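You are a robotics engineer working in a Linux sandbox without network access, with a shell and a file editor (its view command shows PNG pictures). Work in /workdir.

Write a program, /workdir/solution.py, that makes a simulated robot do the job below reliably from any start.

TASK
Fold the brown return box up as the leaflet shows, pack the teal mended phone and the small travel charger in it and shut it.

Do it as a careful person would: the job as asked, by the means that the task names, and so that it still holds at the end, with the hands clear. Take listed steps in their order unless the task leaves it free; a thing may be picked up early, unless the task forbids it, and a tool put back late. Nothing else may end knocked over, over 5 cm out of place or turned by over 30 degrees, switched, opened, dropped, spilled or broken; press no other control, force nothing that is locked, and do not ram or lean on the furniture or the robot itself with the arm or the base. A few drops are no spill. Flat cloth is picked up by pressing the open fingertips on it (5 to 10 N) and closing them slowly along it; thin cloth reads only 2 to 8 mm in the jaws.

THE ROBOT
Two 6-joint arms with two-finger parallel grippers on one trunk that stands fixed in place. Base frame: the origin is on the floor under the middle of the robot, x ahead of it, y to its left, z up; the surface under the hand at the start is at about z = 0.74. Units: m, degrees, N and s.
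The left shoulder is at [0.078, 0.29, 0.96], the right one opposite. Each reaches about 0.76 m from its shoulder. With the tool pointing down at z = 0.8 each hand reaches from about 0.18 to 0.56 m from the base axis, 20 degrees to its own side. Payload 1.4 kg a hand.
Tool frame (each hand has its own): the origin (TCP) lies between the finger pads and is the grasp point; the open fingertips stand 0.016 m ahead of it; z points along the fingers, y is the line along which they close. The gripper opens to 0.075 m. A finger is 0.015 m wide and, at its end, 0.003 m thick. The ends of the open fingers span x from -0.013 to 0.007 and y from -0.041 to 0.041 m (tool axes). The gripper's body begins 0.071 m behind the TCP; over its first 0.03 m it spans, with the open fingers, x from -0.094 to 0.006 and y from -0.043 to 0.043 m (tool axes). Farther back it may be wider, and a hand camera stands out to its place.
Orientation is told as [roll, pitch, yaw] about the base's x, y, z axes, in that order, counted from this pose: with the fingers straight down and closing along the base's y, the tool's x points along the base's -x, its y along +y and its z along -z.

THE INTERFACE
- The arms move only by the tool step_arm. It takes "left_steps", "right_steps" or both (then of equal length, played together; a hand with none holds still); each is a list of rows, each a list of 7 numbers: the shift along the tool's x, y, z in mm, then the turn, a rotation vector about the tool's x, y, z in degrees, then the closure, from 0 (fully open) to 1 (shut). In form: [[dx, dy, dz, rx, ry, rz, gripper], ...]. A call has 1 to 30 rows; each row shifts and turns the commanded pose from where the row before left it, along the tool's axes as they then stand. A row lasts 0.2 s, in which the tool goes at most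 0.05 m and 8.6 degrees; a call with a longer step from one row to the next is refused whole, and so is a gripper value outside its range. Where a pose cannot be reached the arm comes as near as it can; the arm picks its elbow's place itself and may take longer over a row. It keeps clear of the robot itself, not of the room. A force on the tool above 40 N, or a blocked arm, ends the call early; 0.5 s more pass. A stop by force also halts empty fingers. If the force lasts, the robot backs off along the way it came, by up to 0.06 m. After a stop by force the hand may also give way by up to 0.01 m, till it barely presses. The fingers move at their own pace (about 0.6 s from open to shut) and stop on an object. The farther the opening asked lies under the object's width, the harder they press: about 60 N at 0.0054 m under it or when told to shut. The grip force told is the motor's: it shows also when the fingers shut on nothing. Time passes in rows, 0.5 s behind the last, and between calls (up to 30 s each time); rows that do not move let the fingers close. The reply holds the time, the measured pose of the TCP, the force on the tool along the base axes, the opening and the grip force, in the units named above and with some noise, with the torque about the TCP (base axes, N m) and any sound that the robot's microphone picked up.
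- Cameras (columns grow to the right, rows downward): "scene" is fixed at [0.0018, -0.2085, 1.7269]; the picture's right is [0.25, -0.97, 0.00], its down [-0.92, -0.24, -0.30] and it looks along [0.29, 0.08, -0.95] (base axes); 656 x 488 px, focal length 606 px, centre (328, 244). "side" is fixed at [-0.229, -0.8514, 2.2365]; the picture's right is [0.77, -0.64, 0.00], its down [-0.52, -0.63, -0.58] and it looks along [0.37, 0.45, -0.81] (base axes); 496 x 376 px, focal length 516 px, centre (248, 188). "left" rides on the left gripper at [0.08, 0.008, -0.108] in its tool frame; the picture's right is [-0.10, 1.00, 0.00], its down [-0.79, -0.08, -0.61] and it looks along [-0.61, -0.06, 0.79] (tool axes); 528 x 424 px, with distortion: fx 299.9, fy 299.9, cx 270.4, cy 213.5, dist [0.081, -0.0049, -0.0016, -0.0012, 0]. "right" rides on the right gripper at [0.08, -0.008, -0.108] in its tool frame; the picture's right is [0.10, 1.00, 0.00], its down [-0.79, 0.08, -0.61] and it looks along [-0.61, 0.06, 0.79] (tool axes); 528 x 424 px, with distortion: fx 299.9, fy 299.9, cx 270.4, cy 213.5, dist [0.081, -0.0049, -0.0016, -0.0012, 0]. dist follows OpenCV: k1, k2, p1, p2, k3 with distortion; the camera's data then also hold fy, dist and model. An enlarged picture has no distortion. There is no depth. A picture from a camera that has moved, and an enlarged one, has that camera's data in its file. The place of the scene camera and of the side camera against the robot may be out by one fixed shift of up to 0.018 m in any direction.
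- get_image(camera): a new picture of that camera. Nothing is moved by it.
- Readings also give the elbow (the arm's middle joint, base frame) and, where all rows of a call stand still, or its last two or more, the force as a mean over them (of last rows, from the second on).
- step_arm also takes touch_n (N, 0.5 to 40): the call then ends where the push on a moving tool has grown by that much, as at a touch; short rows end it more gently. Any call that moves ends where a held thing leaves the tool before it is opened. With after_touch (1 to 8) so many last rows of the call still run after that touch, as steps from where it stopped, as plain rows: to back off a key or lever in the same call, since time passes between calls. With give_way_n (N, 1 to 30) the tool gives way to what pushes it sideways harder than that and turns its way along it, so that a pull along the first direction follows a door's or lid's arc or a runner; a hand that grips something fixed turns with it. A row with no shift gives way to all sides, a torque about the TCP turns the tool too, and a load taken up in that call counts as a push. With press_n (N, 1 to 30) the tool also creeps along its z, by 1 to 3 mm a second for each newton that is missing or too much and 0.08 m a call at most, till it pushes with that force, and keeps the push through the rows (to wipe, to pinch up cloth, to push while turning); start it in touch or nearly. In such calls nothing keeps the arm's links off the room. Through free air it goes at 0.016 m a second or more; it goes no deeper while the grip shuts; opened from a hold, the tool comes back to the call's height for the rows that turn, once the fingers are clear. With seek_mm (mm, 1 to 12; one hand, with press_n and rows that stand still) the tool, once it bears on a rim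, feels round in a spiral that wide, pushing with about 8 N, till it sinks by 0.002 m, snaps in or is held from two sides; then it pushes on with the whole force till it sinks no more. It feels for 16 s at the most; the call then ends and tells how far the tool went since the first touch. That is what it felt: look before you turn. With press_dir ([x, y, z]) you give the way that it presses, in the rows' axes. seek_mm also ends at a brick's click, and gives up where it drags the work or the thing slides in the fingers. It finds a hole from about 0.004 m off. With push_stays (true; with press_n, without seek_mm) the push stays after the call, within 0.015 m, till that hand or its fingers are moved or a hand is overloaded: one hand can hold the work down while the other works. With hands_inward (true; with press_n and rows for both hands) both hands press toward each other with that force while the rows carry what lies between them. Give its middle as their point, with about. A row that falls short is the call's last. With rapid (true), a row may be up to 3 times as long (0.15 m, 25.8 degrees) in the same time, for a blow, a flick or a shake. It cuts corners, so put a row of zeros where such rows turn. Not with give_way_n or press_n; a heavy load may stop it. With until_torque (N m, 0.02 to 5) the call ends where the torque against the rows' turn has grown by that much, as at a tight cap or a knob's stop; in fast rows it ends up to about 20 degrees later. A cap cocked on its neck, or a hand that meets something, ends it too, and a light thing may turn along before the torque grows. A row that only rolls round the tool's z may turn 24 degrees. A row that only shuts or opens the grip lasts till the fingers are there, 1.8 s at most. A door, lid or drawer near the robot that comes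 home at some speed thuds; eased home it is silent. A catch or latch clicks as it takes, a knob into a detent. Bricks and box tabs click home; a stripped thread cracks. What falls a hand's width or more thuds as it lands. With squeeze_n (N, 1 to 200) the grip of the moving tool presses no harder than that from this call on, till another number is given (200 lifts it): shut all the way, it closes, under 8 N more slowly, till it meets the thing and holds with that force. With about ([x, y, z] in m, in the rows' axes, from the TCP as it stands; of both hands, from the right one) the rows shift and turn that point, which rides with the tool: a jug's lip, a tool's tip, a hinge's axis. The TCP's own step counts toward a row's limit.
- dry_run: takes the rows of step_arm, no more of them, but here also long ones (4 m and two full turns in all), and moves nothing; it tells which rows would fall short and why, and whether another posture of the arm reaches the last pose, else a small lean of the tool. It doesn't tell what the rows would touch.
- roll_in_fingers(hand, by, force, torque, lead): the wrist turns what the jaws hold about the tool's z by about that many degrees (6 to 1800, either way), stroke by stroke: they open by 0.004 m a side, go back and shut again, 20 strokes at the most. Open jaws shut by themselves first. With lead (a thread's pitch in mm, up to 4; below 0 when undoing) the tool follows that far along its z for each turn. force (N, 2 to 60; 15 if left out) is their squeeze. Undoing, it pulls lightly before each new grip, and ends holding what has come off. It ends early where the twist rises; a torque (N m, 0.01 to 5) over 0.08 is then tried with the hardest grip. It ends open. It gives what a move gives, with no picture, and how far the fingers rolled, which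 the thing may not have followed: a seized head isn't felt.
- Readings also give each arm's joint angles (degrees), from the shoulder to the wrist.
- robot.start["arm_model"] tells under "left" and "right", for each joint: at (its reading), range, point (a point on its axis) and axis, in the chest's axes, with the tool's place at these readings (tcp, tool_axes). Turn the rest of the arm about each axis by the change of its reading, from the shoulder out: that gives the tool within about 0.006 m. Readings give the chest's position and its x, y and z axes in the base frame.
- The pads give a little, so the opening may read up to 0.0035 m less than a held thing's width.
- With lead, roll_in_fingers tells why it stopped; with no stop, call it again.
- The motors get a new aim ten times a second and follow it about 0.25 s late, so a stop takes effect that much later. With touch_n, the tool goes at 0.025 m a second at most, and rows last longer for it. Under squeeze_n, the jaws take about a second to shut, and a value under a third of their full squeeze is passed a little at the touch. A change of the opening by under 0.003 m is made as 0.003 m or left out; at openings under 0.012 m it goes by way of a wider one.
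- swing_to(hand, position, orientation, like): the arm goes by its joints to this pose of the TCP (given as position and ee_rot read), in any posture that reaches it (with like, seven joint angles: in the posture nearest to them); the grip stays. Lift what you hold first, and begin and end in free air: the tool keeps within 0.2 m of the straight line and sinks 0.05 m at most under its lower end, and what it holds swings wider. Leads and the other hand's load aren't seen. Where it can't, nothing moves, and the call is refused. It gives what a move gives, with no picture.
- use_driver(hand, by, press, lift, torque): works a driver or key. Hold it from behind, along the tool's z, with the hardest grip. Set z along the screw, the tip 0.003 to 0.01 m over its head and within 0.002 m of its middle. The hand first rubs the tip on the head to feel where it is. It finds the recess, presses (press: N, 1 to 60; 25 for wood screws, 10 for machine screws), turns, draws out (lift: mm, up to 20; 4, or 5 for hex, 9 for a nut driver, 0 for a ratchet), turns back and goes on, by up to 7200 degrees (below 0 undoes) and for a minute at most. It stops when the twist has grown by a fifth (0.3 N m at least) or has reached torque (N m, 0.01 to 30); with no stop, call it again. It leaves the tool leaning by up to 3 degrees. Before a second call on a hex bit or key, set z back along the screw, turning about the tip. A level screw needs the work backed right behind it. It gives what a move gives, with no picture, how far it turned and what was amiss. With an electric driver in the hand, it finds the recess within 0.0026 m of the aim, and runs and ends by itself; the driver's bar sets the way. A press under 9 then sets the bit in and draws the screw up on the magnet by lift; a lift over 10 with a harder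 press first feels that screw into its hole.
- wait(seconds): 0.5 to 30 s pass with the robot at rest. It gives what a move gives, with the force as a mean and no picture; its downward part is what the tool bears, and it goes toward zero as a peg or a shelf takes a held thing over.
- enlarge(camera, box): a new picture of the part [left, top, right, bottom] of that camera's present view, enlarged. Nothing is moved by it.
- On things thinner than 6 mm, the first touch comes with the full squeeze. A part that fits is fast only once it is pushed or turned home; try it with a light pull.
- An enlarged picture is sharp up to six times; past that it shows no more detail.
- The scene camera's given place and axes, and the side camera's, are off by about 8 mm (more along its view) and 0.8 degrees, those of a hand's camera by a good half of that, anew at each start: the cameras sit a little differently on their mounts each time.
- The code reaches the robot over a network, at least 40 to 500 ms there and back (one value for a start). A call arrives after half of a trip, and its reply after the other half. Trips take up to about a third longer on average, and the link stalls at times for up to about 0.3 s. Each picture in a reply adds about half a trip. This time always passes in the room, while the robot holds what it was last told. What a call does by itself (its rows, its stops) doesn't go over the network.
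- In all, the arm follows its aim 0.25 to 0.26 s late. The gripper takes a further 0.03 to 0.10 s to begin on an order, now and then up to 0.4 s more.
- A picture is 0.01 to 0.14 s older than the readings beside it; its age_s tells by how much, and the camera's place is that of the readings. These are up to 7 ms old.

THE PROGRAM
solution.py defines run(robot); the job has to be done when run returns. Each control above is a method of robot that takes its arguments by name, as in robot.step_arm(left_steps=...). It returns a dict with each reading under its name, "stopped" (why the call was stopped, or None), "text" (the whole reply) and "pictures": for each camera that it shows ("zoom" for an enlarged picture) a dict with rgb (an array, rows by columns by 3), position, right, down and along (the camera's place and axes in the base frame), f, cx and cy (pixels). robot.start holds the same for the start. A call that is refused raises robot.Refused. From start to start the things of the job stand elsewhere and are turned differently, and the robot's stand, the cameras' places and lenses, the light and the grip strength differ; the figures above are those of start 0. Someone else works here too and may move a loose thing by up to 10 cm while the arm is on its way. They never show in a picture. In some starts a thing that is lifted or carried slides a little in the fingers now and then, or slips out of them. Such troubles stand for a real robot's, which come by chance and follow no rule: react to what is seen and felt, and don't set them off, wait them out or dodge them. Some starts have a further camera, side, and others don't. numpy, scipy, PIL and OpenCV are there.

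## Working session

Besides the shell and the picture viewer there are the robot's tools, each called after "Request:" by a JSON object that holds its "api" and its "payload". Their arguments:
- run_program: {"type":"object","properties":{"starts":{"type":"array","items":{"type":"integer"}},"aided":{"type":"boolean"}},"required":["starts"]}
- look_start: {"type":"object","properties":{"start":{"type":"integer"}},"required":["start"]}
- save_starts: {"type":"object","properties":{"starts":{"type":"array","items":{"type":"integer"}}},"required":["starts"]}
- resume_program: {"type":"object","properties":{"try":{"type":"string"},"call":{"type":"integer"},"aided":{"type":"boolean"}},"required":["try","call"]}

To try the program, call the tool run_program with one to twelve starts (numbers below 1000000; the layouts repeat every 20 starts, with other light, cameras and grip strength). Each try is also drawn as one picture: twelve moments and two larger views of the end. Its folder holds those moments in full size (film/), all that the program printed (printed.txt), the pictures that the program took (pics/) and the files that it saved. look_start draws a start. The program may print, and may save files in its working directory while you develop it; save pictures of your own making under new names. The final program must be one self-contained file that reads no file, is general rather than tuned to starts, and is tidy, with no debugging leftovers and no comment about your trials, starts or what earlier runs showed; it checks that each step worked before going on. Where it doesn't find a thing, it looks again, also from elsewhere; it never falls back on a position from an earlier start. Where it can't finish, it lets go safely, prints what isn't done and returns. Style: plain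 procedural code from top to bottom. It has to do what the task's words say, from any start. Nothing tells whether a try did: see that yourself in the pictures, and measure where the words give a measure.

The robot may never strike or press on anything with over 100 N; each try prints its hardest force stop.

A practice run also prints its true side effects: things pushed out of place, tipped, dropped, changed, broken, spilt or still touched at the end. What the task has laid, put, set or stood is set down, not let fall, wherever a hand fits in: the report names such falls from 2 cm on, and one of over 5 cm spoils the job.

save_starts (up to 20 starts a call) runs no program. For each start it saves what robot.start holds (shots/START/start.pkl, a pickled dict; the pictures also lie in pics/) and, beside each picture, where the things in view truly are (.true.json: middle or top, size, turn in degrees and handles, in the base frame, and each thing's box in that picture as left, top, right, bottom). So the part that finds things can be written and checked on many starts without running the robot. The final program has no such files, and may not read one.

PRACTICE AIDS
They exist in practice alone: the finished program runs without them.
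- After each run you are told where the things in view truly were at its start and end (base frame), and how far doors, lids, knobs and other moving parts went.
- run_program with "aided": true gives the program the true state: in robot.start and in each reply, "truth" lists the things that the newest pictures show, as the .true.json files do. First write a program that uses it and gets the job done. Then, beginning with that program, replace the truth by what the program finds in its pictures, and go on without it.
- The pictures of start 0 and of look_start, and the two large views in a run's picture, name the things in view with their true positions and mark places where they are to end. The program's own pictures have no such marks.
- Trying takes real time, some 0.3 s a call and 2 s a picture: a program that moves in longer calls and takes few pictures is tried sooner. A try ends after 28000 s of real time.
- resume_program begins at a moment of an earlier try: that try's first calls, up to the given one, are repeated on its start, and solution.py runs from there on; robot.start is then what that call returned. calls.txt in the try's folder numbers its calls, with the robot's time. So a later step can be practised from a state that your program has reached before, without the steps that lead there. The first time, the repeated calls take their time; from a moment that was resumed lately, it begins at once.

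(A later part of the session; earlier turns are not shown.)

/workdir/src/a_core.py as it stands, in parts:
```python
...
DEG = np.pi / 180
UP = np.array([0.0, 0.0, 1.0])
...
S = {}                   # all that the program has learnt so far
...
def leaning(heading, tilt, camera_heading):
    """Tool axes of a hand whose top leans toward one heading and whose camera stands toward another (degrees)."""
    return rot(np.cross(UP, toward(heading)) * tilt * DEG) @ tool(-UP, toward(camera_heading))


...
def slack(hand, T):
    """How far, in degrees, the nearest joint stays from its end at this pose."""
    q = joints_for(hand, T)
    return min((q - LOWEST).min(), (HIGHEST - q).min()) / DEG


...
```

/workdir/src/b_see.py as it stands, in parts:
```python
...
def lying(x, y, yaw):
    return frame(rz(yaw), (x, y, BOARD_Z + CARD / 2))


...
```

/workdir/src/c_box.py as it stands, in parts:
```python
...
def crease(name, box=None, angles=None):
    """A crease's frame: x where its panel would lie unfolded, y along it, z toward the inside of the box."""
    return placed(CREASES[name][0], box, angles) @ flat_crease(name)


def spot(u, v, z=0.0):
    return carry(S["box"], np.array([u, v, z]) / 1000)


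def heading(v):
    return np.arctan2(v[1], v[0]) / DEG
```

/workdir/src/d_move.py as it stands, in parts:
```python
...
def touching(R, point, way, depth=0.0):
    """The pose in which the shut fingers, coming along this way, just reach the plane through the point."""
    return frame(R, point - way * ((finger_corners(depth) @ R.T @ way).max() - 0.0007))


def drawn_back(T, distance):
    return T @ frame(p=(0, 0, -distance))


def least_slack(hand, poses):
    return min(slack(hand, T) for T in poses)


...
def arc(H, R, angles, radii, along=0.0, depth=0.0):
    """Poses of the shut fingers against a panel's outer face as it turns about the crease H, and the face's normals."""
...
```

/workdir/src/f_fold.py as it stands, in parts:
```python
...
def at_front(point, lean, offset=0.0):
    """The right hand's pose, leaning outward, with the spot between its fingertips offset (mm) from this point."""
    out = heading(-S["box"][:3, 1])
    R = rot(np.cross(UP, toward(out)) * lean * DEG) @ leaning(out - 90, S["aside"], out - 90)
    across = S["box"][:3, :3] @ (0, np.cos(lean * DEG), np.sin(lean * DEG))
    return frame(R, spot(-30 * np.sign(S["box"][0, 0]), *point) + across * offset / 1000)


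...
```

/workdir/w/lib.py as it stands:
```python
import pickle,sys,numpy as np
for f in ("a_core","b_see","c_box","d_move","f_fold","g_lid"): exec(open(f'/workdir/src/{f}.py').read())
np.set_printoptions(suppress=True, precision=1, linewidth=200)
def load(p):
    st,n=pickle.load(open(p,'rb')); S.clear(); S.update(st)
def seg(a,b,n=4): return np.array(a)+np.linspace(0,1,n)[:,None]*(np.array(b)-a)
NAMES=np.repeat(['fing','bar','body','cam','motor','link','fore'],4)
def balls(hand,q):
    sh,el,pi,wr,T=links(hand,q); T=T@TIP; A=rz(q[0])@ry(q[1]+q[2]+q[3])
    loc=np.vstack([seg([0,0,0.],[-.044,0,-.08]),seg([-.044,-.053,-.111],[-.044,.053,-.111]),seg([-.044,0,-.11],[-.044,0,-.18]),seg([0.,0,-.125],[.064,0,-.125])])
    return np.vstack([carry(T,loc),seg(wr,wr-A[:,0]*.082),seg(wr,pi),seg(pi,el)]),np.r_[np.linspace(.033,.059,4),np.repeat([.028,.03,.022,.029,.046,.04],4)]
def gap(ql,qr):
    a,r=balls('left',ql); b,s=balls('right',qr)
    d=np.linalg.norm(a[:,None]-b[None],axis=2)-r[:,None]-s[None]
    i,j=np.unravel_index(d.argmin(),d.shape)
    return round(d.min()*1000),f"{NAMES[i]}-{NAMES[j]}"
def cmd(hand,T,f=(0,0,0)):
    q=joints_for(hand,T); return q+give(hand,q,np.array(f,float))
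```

View /workdir/w/m.png

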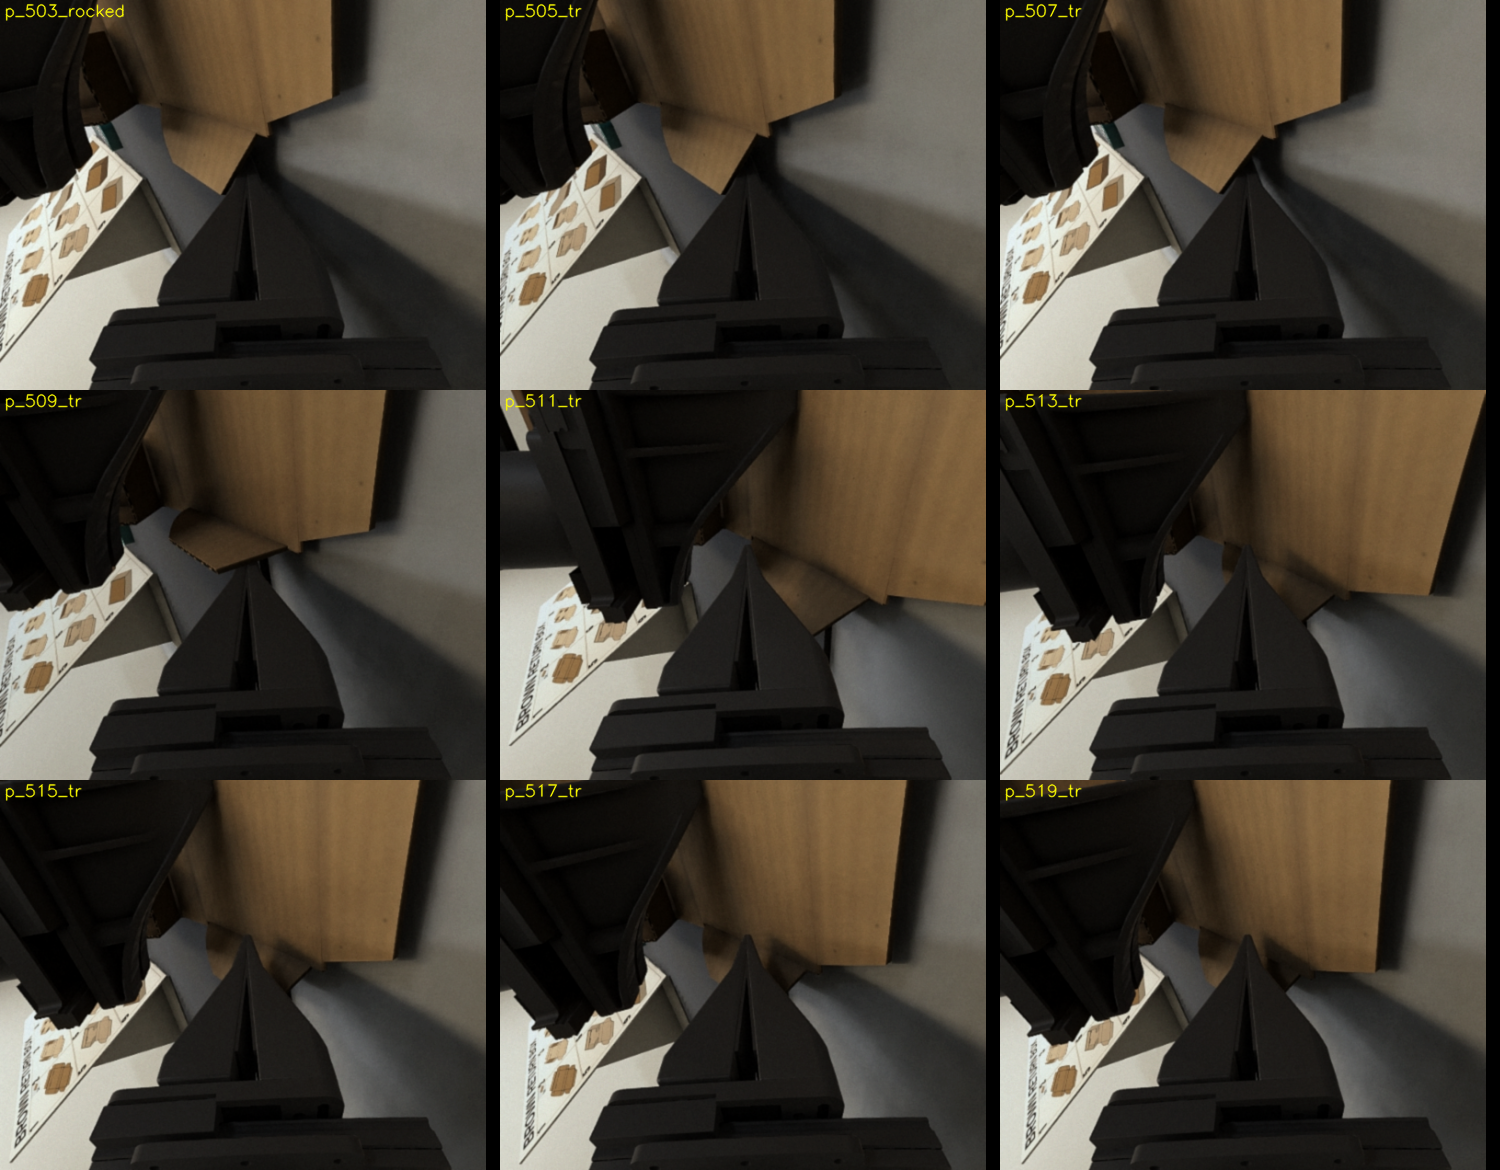

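```bash
cd /workdir; cat > w/t24.py <<'EOF'
exec(open('/workdir/w/lib.py').read())
load('runs/058_start6/ck_ear.pkl')
for k in ("back","lid","flap","left wing","right wing"): S["angles"][k]=0
def best(f,cands): 
    r=[(min(f(c),12),-i,c) for i,c in enumerate(cands)]; m=max(r); return f"{m[0]:.0f}@{m[2]}"
for yaw in (35,45,55):
 for bx,by in ((0.42,0.0),(0.46,0.0),(0.42,0.08),(0.46,0.08),(0.42,0.14),(0.46,0.14),(0.42,0.2)):
  S["box"]=lying(bx,by,yaw*DEG)
  out=[]
  for name,hand in (("right wing","left"),("flap","left"),("left wing","right")):
    H=crease(name); o=heading(H[:3,0]); s=1 if hand=="left" else -1
    def f(c):
        R=leaning(o+c[0],c[1],o+c[0]+s*c[2])
        poses=arc(H,R,[0,60,120,175],0.023,0)[0]
        return least_slack(hand,poses+[drawn_back(poses[0],0.03)])
    out.append(name+" "+best(f,[(off,50,cam) for off in (0,12,-12,24,-24,34,-34) for cam in (90,65)]))
  def g(c):
      S["aside"]=c; return slack("right",at_front((-58,20),0))
  out.append("hold "+best(g,[15,22,30,38]))
  out.append("rpin "+best(lambda c: slack("right",touching(leaning(c[0],c[1],c[0]-90),spot(0,155,1.4),-UP)),[(h,t) for t in (30,40) for h in (270+yaw,270,240)]))
  out.append("lpin "+best(lambda c: slack("left",touching(leaning(c[0],c[1],c[0]+90),spot(0,155,1.4),-UP)),[(h,20) for h in (yaw,60,90)]))
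  print(yaw,bx,by," | ".join(out))
EOF
python3 w/t24.py; python3 - <<'EOF'
import pickle,numpy as np
L=pickle.load(open('/workdir/w/lay.pkl','rb'))
print(type(L), L[0] if isinstance(L,(list,tuple)) else list(L.items())[0])
EOF
```

```text
35 0.42 0.0 right wing 12@(34, 50, 65) | flap 12@(-24, 50, 90) | left wing 12@(0, 50, 65) | hold 12@15 | rpin 12@(305, 30) | lpin 12@(35, 20)
35 0.46 0.0 right wing 2@(34, 50, 65) | flap 12@(-12, 50, 90) | left wing 12@(0, 50, 65) | hold 12@15 | rpin 12@(270, 30) | lpin 12@(35, 20)
35 0.42 0.08 right wing 0@(34, 50, 65) | flap 12@(-12, 50, 90) | left wing 12@(0, 50, 65) | hold 12@15 | rpin 12@(270, 30) | lpin 12@(35, 20)
35 0.46 0.08 right wing -14@(34, 50, 65) | flap 12@(0, 50, 90) | left wing 12@(0, 50, 65) | hold 12@15 | rpin 12@(270, 30) | lpin 12@(35, 20)
35 0.42 0.14 right wing -11@(34, 50, 65) | flap 12@(0, 50, 90) | left wing 12@(0, 50, 65) | hold 12@15 | rpin 12@(240, 30) | lpin 12@(35, 20)
35 0.46 0.14 right wing -27@(34, 50, 90) | flap 12@(0, 50, 90) | left wing 12@(0, 50, 65) | hold 12@22 | rpin 12@(240, 30) | lpin 12@(35, 20)
35 0.42 0.2 right wing -31@(34, 50, 90) | flap 12@(0, 50, 90) | left wing 12@(0, 50, 65) | hold 12@22 | rpin 12@(240, 40) | lpin 12@(35, 20)
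45 0.42 0.0 right wing 12@(24, 50, 90) | flap 12@(-34, 50, 90) | left wing 12@(34, 50, 90) | hold 12@15 | rpin 12@(315, 30) | lpin 12@(45, 20)
45 0.46 0.0 right wing 12@(34, 50, 90) | flap 12@(-24, 50, 90) | left wing 12@(24, 50, 90) | hold 12@15 | rpin 12@(270, 30) | lpin 12@(45, 20)
45 0.42 0.08 right wing 12@(34, 50, 90) | flap 12@(-24, 50, 90) | left wing 12@(0, 50, 65) | hold 12@15 | rpin 12@(270, 30) | lpin 12@(45, 20)
45 0.46 0.08 right wing 12@(34, 50, 65) | flap 12@(-12, 50, 90) | left wing 12@(0, 50, 65) | hold 12@15 | rpin 12@(270, 30) | lpin 12@(45, 20)
45 0.42 0.14 right wing 7@(34, 50, 65) | flap 12@(-12, 50, 90) | left wing 12@(0, 50, 65) | hold 12@15 | rpin 12@(270, 30) | lpin 12@(45, 20)
45 0.46 0.14 right wing -0@(34, 50, 65) | flap 12@(0, 50, 90) | left wing 12@(0, 50, 65) | hold 12@22 | rpin 12@(240, 30) | lpin 12@(45, 20)
45 0.42 0.2 right wing -4@(34, 50, 65) | flap 12@(0, 50, 90) | left wing 12@(0, 50, 65) | hold 12@30 | rpin 12@(240, 30) | lpin 12@(45, 20)
55 0.42 0.0 right wing 12@(0, 50, 65) | flap -6@(-34, 50, 90) | left wing 12@(34, 50, 90) | hold 12@15 | rpin 12@(325, 30) | lpin 12@(55, 20)
55 0.46 0.0 right wing 12@(12, 50, 90) | flap 3@(-34, 50, 90) | left wing 12@(24, 50, 90) | hold 12@15 | rpin 12@(270, 30) | lpin 12@(55, 20)
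55 0.42 0.08 right wing 12@(12, 50, 90) | flap 5@(-34, 50, 90) | left wing 12@(0, 50, 90) | hold 12@15 | rpin 12@(270, 30) | lpin 12@(55, 20)
55 0.46 0.08 right wing 12@(24, 50, 90) | flap 12@(-34, 50, 90) | left wing 12@(0, 50, 90) | hold 12@15 | rpin 12@(270, 30) | lpin 12@(55, 20)
55 0.42 0.14 right wing 12@(24, 50, 90) | flap 12@(-34, 50, 90) | left wing 12@(0, 50, 90) | hold 12@15 | rpin 12@(270, 30) | lpin 12@(55, 20)
55 0.46 0.14 right wing 12@(34, 50, 90) | flap 12@(-24, 50, 90) | left wing 12@(0, 50, 90) | hold 12@22 | rpin 12@(270, 30) | lpin 12@(55, 20)
55 0.42 0.2 right wing 11@(34, 50, 65) | flap 12@(-12, 50, 90) | left wing 12@(0, 50, 65) | hold 12@30 | rpin 12@(240, 30) | lpin 12@(55, 20)
<class 'dict'> (0, {'brown return box': {'name': 'brown return box', 'centre': [0.461, 0.104, 0.747], 'size': [0.163, 0.123, 0.003], 'yaw': 41.0, 'tilt': 0, 'foot_top_z': [0.746, 0.749], 'box': [158, 139, 316, 269]}, 'teal mended phone': {'name': 'teal mended phone', 'centre': [0.468, -0.189, 0.754], 'size': [0.112, 0.046, 0.017], 'yaw': 89.0, 'tilt': 0, 'foot_top_z': [0.746, 0.763], 'box': [-2, 220, 65, 260]}, 'brown return box inside': {'name': 'brown return box inside', 'top': [0.46, 0.105, 0.749], 'size': [0.136, 0.086], 'yaw': 41.0}, 'small travel charger': {'name': 'small travel charger', 'centre': [0.251, -0.179, 0.757], 'size': [0.062, 0.032, 0.023], 'yaw': -36.0, 'tilt': 0, 'foot_top_z': [0.746, 0.769]}, 'brown return box left lid wing': {'name': 'brown return box left lid wing', 'centre': [0.287, 0.165, 0.747], 'handles': [[0.275, 0.166, 0.747]], 'moves': 'turns', 'axis': [-0.65, 0.76, 0.0], 'pivot': [0.3, 0.172, 0.747], 'now': 0.0, 'shut_open': [90.0, 0.0], 'box': [246, 15, 326, 114]}, 'brown return box left back ear': {'name': 'brown return box left back ear',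 'centre': [0.332, 0.099, 0.747], 'handles': [[0.327, 0.116, 0.747]], 'moves': 'turns', 'axis': [0.76, 0.65, 0.0], 'pivot': [0.346, 0.081, 0.747], 'now': 0.0, 'shut_open': [90.0, 0.0], 'box': [191, 92, 245, 141]}, 'brown return box lid': {'name': 'brown return box lid', 'centre': [0.358, 0.223, 0.747], 'moves': 'turns', 'axis': [0.76, 0.65, 0.0], 'pivot': [0.395, 0.18, 0.747], 'now': -0.0, 'shut_open': [90.0, 0.0], 'box': [248, 23, 420, 201]}, 'brown return box back wall': {'name': 'brown return box back wall', 'centre': [0.408, 0.165, 0.747], 'moves': 'turns', 'axis': [0.76, 0.65, 0.0], 'pivot': [0.42, 0.15, 0.747], 'now': -0.0, 'shut_open': [90.0, 0.0], 'box': [221, 114, 339, 221]}, 'brown return box lid flap': {'name': 'brown return box lid flap', 'centre': [0.311, 0.277, 0.747], 'handles': [[0.306, 0.283, 0.747]], 'moves': 'turns', 'axis': [0.76, 0.65, 0.0], 'pivot': [0.321, 0.265, 0.747], 'now': -0.0, 'shut_open': [90.0, 0.0], 'box': [334, 9, 439, 138]}, 'brown return box left side': {'name': 'brown return box left side', 'centre': [0.384, 0.037, 0.747], 'moves': 'turns', 'axis': [-0.65, 0.76, 0.0], 'pivot': [0.399, 0.05, 0.747], 'now': -0.0, 'shut_open': [90.0, 0.0], 'box': [131, 116, 220, 206]}, 'brown return box right lid wing': {'name': 'brown return box right lid wing', 'centre': [0.425, 0.284, 0.747], 'handles': [[0.426, 0.296, 0.747]], 'moves': 'turns', 'axis': [0.65, -0.76, 0.0], 'pivot': [0.416, 0.273, 0.747], 'now': 0.0, 'shut_open': [90.0, 0.0], 'box': [340, 145, 415, 201]}, 'brown return box right back ear': {'name': 'brown return box right back ear', 'centre': [0.484, 0.23, 0.747], 'handles': [[0.471, 0.24, 0.747]], 'moves': 'turns', 'axis': [0.76, 0.65, 0.0], 'pivot': [0.5, 0.214, 0.747], 'now': 0.0, 'shut_open': [90.0, 0.0], 'box': [315, 202, 348, 236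]}, 'brown return box left front ear': {'name': 'brown return box left front ear', 'centre': [0.438, -0.025, 0.747], 'handles': [[0.456, -0.033, 0.747]], 'moves': 'turns', 'axis': [-0.76, -0.65, 0.0], 'pivot': [0.422, -0.007, 0.747], 'now': -0.0, 'shut_open': [90.0, 0.0], 'box': [118, 188, 158, 227]}, 'brown return box right side': {'name': 'brown return box right side', 'centre': [0.537, 0.17, 0.747], 'moves': 'turns', 'axis': [0.65, -0.76, 0.0], 'pivot': [0.522, 0.157, 0.747], 'now': 0.0, 'shut_open': [90.0, 0.0], 'box': [255, 222, 332, 280]}, 'brown return box front wall': {'name': 'brown return box front wall', 'centre': [0.514, 0.042, 0.747], 'moves': 'turns', 'axis': [-0.76, -0.65, 0.0], 'pivot': [0.501, 0.057, 0.747], 'now': -0.0, 'shut_open': [90.0, 0.0], 'box': [140, 206, 253, 283]}, 'brown return box wall top': {'name': 'brown return box wall top', 'centre': [0.529, 0.025, 0.747], 'moves': 'turns', 'axis': [-0.76, -0.65, 0.0], 'pivot': [0.526, 0.027, 0.747], 'now': 0.0, 'shut_open': [90.0, 0.0], 'box': [196, 257, 234, 283]}})
```

```bash
cd /workdir && cat mk.sh && wc -l src/*.py && cat src/a_core.py
```

```text
#!/bin/bash
cd /workdir/src; if [ $# = 0 ]; then set a_core.py b_see.py c_box.py d_move.py f_fold.py g_lid.py dev.py e_cal.py x.py; fi; cat "$@" > ../solution.py; python3 -m py_compile ../solution.py
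  361 src/a_core.py
  352 src/b_see.py
   39 src/c_box.py
   89 src/d_move.py
  111 src/dev.py
   40 src/e_cal.py
  314 src/f_fold.py
   75 src/g_lid.py
   15 src/x.py
 1396 total
import re

import cv2
import numpy as np
from scipy.optimize import least_squares
from scipy.spatial.transform import Rotation

HANDS = ("left", "right")
DEG = np.pi / 180
UP = np.array([0.0, 0.0, 1.0])
BOARD_Z = 0.746          # the top of the work board; the calibration ties both arms to this plane
CARD = 0.0028            # thickness of the card

S = {}                   # all that the program has learnt so far


class GiveUp(Exception):
    pass


# ---------------------------------------------------------------- poses

def rx(a):
    c, s = np.cos(a), np.sin(a)
    return np.array([[1, 0, 0], [0, c, -s], [0, s, c]])


def ry(a):
    c, s = np.cos(a), np.sin(a)
    return np.array([[c, 0, s], [0, 1, 0], [-s, 0, c]])


def rz(a):
    c, s = np.cos(a), np.sin(a)
    return np.array([[c, -s, 0], [s, c, 0], [0, 0, 1]])


def rot(v):
    return cv2.Rodrigues(np.asarray(v, float))[0]


def rotvec(R):
    return Rotation.from_matrix(R).as_rotvec()


def frame(R=np.eye(3), p=(0, 0, 0)):
    T = np.eye(4)
    T[:3, :3] = R
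    T[:3, 3] = p
    return T


def inv(T):
    return frame(T[:3, :3].T, -T[:3, :3].T @ T[:3, 3])


def nudge(x):
    return frame(rot(x[3:]), x[:3])


def carry(T, X):
    return np.asarray(X) @ T[:3, :3].T + T[:3, 3]


def shifted(T, d):
    return frame(T[:3, :3], T[:3, 3] + d)


def unit(v):
    return np.asarray(v, float) / np.linalg.norm(v)


def norm(v):
    return float(np.linalg.norm(v))


def wrap(a):
    return (a + np.pi) % (2 * np.pi) - np.pi


def yaw_of(T):
    return np.arctan2(T[1, 0], T[0, 0])


def between(A, B, t):
    return frame(A[:3, :3] @ rot(t * rotvec(A[:3, :3].T @ B[:3, :3])), A[:3, 3] + t * (B[:3, 3] - A[:3, 3]))


def tool(fingers, camera_side):
    """Tool axes with the fingers along one direction and the hand camera toward another."""
    z = unit(fingers)
    x = unit(np.asarray(camera_side, float) - z * (z @ camera_side))
    return np.stack([x, np.cross(z, x), z], 1)


def toward(heading):
    return np.array([np.cos(heading * DEG), np.sin(heading * DEG), 0.0])


def leaning(heading, tilt, camera_heading):
    """Tool axes of a hand whose top leans toward one heading and whose camera stands toward another (degrees)."""
    return rot(np.cross(UP, toward(heading)) * tilt * DEG) @ tool(-UP, toward(camera_heading))


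# ---------------------------------------------------------------- the arms

ARM_FOOT = {"left": np.array([0.06, 0.3, 0.96]), "right": np.array([0.06, -0.3, 0.96])}
SHOULDER, UPPER_ARM, FOREARM, FOREARM_BEND, WRIST = 0.02, 0.264, 0.2522, 13.76 * DEG, 0.074
TCP = np.array([0.044, 0, 0.1663])                       # from the wrist's middle, tool axes
TIP = frame(p=(0, 0, 0.016))                             # the fingertips, from the TCP
POINT_DOWN = np.diag([-1.0, 1.0, -1.0])
LOWEST = np.array([-120, -30, 22, -86, -84, -115]) * DEG
HIGHEST = np.array([120, 110, 165, 86, 84, 115]) * DEG
STIFFNESS = np.array([80, 80, 80, 10, 10, 10.0])         # N m / rad
FRICTION = np.array([0.31, 0.3, 0.5, 0.51, 0.58, 0.6]) * DEG             # how far a joint trails its aim,
FRICTION_BY_LOAD = np.array([0, 0.083, 0.043, 0.32, 0.75, 0]) * DEG      # and how much farther for each N m of weight
WEIGHTS = np.array([14.7, 9.8, 4.9, 8.8])                # N, at the elbow, the wrist's two joints and the hand
BACKLASH = np.array([0.18, 0.07, 0.05, 0.0, 0.07, 0.1]) * DEG


def links(hand, q):
    """Shoulder, elbow, the wrist's two joints and the TCP's pose at the joint angles q."""
    A = rz(q[0])
    shoulder = ARM_FOOT[hand] + A[:, 0] * SHOULDER
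    elbow = shoulder + A @ ry(q[1])[:, 2] * UPPER_ARM
    pitch = elbow + A @ ry(q[1] + q[2] - FOREARM_BEND)[:, 2] * FOREARM
    B = A @ ry(q[1] + q[2] + q[3])
    wrist = pitch + B[:, 2] * WRIST
    R = B @ rx(q[4]) @ rz(q[5])
    return shoulder, elbow, pitch, wrist, frame(R, wrist + R @ TCP)


def forward(hand, q):
    return links(hand, q)[4]


def inverse(hand, T):
    W = T[:3, 3] - T[:3, :3] @ TCP - ARM_FOOT[hand]
    turn = np.arctan2(W[1], W[0])
    W, R = rz(-turn) @ W, rz(-turn) @ T[:3, :3]
    pitch = np.arctan2(R[0, 2], R[2, 2]) % (2 * np.pi)
    M = ry(-pitch) @ R
    x, z = W[0] - SHOULDER - WRIST * np.sin(pitch), W[2] - WRIST * np.cos(pitch)
    bend = np.arccos(np.clip((x * x + z * z - UPPER_ARM ** 2 - FOREARM ** 2) / (2 * UPPER_ARM * FOREARM), -1, 1))
    lift = np.arctan2(x, z) - np.arctan2(FOREARM * np.sin(bend), UPPER_ARM + FOREARM * np.cos(bend))
    bend += FOREARM_BEND
    return np.array([turn, lift, bend, pitch - lift - bend, np.arctan2(-M[1, 2], M[2, 2]), np.arctan2(-M[0, 1], M[0, 0])])


def foot_error(hand, fix):
    foot = frame(p=ARM_FOOT[hand])
    return foot @ nudge(fix[6:12]) @ inv(foot)


def true_tip(hand, q, side=0.0, fix=None):
    """Where the fingertips truly are at these motor angles; side tells where each joint sits in its play."""
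    fix = S[hand]["fix"] if fix is None else fix
    return foot_error(hand, fix) @ forward(hand, q + fix[:6] - BACKLASH * side) @ TIP


def joints_for(hand, T):
    fix = S[hand]["fix"]
    return inverse(hand, inv(foot_error(hand, fix)) @ T @ inv(TIP)) - fix[:6]


def slack(hand, T):
    """How far, in degrees, the nearest joint stays from its end at this pose."""
    q = joints_for(hand, T)
    return min((q - LOWEST).min(), (HIGHEST - q).min()) / DEG


def play_side(hand):
    return np.tanh((S[hand]["aim"] - S[hand]["q"]) / (0.2 * DEG))


def tip(hand):
    return true_tip(hand, S[hand]["q"], play_side(hand))


def give(hand, q, force, point=None):
    """How far the soft joints give when the hand pushes with this force at this point (the fingertips if None)."""
    T = true_tip(hand, q)
    own = np.zeros(3) if point is None else carry(inv(T), point)
    return np.array([carry(true_tip(hand, q + e * 1e-5), own) - carry(T, own) for e in np.eye(6)]) @ force / 1e-5 / STIFFNESS


def friction(hand, q):
    def energy(q):
        _, elbow, pitch, wrist, T = links(hand, q)
        return WEIGHTS @ (elbow[2], pitch[2], wrist[2], carry(T, (-0.04, 0, -0.1))[2])

    return FRICTION + FRICTION_BY_LOAD * np.abs(np.array([energy(q + e * 1e-4) for e in np.eye(6)]) - energy(q)) / 1e-4


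def read_pose(reply, hand):
    R = Rotation.from_euler("xyz", reply[hand + "_ee_rot"], degrees=True).as_matrix() @ POINT_DOWN
    return frame(R, reply[hand + "_position"])


def note(reply):
    S["reply"] = reply
    for hand in HANDS:
        S[hand]["q"] = inverse(hand, read_pose(reply, hand))
        S[hand]["width"] = reply[hand + "_width"]
        if any(key.startswith(hand + " hand out of reach") for key in reply):
            S[hand]["astray"] = True


def swing(hand, T):
    """A free move to an absolute pose, after which the arm's aim is known exactly."""
    q = joints_for(hand, T)
    pose = forward(hand, q)
    angles = Rotation.from_matrix(pose[:3, :3] @ POINT_DOWN).as_euler("xyz", degrees=True)
    note(S["robot"].swing_to(hand=hand, position=pose[:3, 3].tolist(), orientation=angles.tolist()))
    S[hand].update(aim=q, goal=T, astray=False, load=np.zeros(6))


def rows_between(hand, a, b, parts, grip):
    poses = [forward(hand, q) for q in np.linspace(a, b, parts + 1)]
    steps = [inv(A) @ B for A, B in zip(poses, poses[1:])]
    return [[*(D[:3, 3] * 1000).tolist(), *(rotvec(D[:3, :3]) / DEG).tolist(), float(grip)] for D in steps]


def send(aims, grips=None, **options):
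    """Play lists of joint aims, one row each, or more where a row would be too long."""
    count = max(len(a) for a in aims.values())
    done = 0
    while done < count:
        rows, owner = {hand: [] for hand in aims}, []
        for i in range(done, count):
            ends = {hand: a[min(i, len(a) - 1)] for hand, a in aims.items()}
            steps = [inv(forward(hand, S[hand]["aim"])) @ forward(hand, q) for hand, q in ends.items()]
            parts = int(max(max(norm(D[:3, 3]) / 0.045, norm(rotvec(D[:3, :3])) / (7.8 * DEG)) for D in steps)) + 1
            if owner and len(owner) + parts > 30:
                break
            for hand, q in ends.items():
                if grips and hand in grips:
                    S[hand]["grip"] = grips[hand][min(i, len(grips[hand]) - 1)]
                rows[hand] += rows_between(hand, S[hand]["aim"], q, parts, S[hand]["grip"])
                S[hand]["aim"] = q
            owner += [i] * parts
        reply = S["robot"].step_arm(**{hand + "_steps": r for hand, r in rows.items()}, **options)
        note(reply)
        done = owner[-1] + 1
        if reply["stopped"]:
            print("STOP", reply["stopped"])
            for hand in aims:
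                S[hand]["aim"] = S[hand]["q"]
            if "left the tool" not in reply["stopped"]:
                raise GiveUp(reply["stopped"])
            done = owner[min(int(re.search(r"row (\d+)", reply["stopped"])[1]), len(owner)) - 1]
        if any(S[hand]["astray"] for hand in aims):
            raise GiveUp(str({k: v for k, v in reply.items() if "out of reach" in k}))


def aims_along(hand, poses, pushes=None):
    """Joint aims that lead the soft, rubbing joints through these poses; pushes lists (force, point) pairs for each."""
    arm = S[hand]
    side = np.clip((arm["aim"] - arm["q"] - arm["load"]) / friction(hand, arm["q"]), -1, 1)
    last, aims = arm["q"], []
    for i, T in enumerate(poses):
        q = joints_for(hand, T)
        arm["load"] = sum((give(hand, q, *p) for p in (pushes[i] if pushes else ())), np.zeros(6))
        side = np.clip(side + (q - last) / (0.12 * DEG), -1, 1)
        aims.append(np.clip(q + (friction(hand, q) + BACKLASH) * side + arm["load"], LOWEST - DEG, HIGHEST + DEG))
        last = q
    arm["goal"] = poses[-1]
    return aims


def line(A, B, pace=0.02):
    turn = norm(rotvec(A[:3, :3].T @ B[:3, :3]))
    n = int(max(norm(B[:3, 3] - A[:3, 3]) / pace, turn / (7 * DEG))) + 1
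    return [between(A, B, (i + 1) / n) for i in range(n)]


def route(hand, stations, pace=0.02):
    poses, last = [], tip(hand)
    for T in stations:
        poses += line(last, T, pace)
        last = T
    return poses


def follow(hand, poses, pushes=None, grip=None, rest=0, **options):
    aims = aims_along(hand, poses, pushes)
    send({hand: aims + aims[-1:] * rest}, None if grip is None else {hand: np.atleast_1d(grip)}, **options)


def track(hand, poses, pushes, piece=3, most=7.0, grips=None, behind=1.0):
    """Follow a path against a load: after every few rows, what the joints lag behind is added to their aims.
    Where the fingertips are farther behind than is allowed, the path waits for them."""
    arm = S[hand]
    aims, extra = aims_along(hand, poses, pushes), np.zeros(6)
    limit = np.abs([give(hand, arm["q"], most * e) for e in np.eye(3)]).max(0) + 0.5 * DEG
    for i in range(0, len(poses), piece):
        part = aims[i:i + piece]
        T = poses[i + len(part) - 1]
        for gain in (0.7, 1, 1, 1, 1):
            send({hand: [a + extra for a in part]}, None if grips is None else {hand: grips[i:i + piece][-len(part):]})
            extra = np.clip(extra + gain * (joints_for(hand, T) + BACKLASH * play_side(hand) - arm["q"]), -limit, limit)
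            if S.get("trace"): trace(hand, T)
            if norm(tip(hand)[:3, 3] - T[:3, 3]) < behind:
                break
            part = part[-1:]
    arm["load"] = arm["load"] + extra


def ease_off(hand, poses):
    """Follow these poses while the push that the hand has built up fades away."""
    load = S[hand]["load"]
    aims = aims_along(hand, poses)
    send({hand: [a + load * share for a, share in zip(aims, np.linspace(1, 0, len(aims) + 1)[1:])]})


def settle(hand, T=None, within=0.0012, tries=3):
    """Correct the aim until the fingertips rest at T."""
    arm = S[hand]
    T = arm["goal"] = arm["goal"] if T is None else T
    for _ in range(tries):
        if norm(tip(hand)[:3, 3] - T[:3, 3]) < within:
            return True
        if norm(tip(hand)[:3, 3] - T[:3, 3]) > 0.014:
            raise GiveUp(f"something is in the way of the {hand} hand")
        error = joints_for(hand, T) + BACKLASH * play_side(hand) - arm["q"]
        lead = (arm["aim"] - arm["q"] - arm["load"]) * np.sign(error)
        lead = np.sign(error) * np.maximum(lead, 0.75 * friction(hand, arm["q"]))
        off = np.abs(error) > np.array([0.06, 0.07, 0.08, 0.15, 0.15, 0.5]) * DEG
        rest = 0.5 * (arm["aim"] - arm["q"] - arm["load"])
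        send({hand: [arm["q"] + arm["load"] + np.where(off, lead + error, rest)]})
    return norm(tip(hand)[:3, 3] - T[:3, 3]) < within


def go(hand, *stations, pace=0.03, grip=None, within=None):
    follow(hand, route(hand, stations, pace), grip=grip, rest=3 if within else 0)
    if within:
        settle(hand, within=within)


def push(hand, force, rows=3):
    """Push with the fingertips from where they are."""
    arm = S[hand]
    load = give(hand, arm["q"], force)
    aim = arm["q"] + load + friction(hand, arm["q"]) * np.clip(load / (0.5 * DEG), -1, 1)
    arm["load"] = load
    send({hand: list(np.linspace(arm["aim"], aim, rows + 1)[1:])})


def set_grip(hand, closure, rows=3, **options):
    send({hand: [S[hand]["aim"]] * rows}, {hand: [closure]}, **options)


def begin(robot):
    S.clear()
    S["robot"] = robot
    for hand in HANDS:
        S[hand] = dict(fix=FIX_GUESS.copy(), grip=0.0, astray=False, load=np.zeros(6), views=[], apexes=[])
    note(robot.start)
    for hand in HANDS:
        S[hand]["aim"] = S[hand]["q"]
        S[hand]["mount"] = inv(read_pose(robot.start, hand) @ TIP) @ camera_frame(robot.start["pictures"][hand])
```

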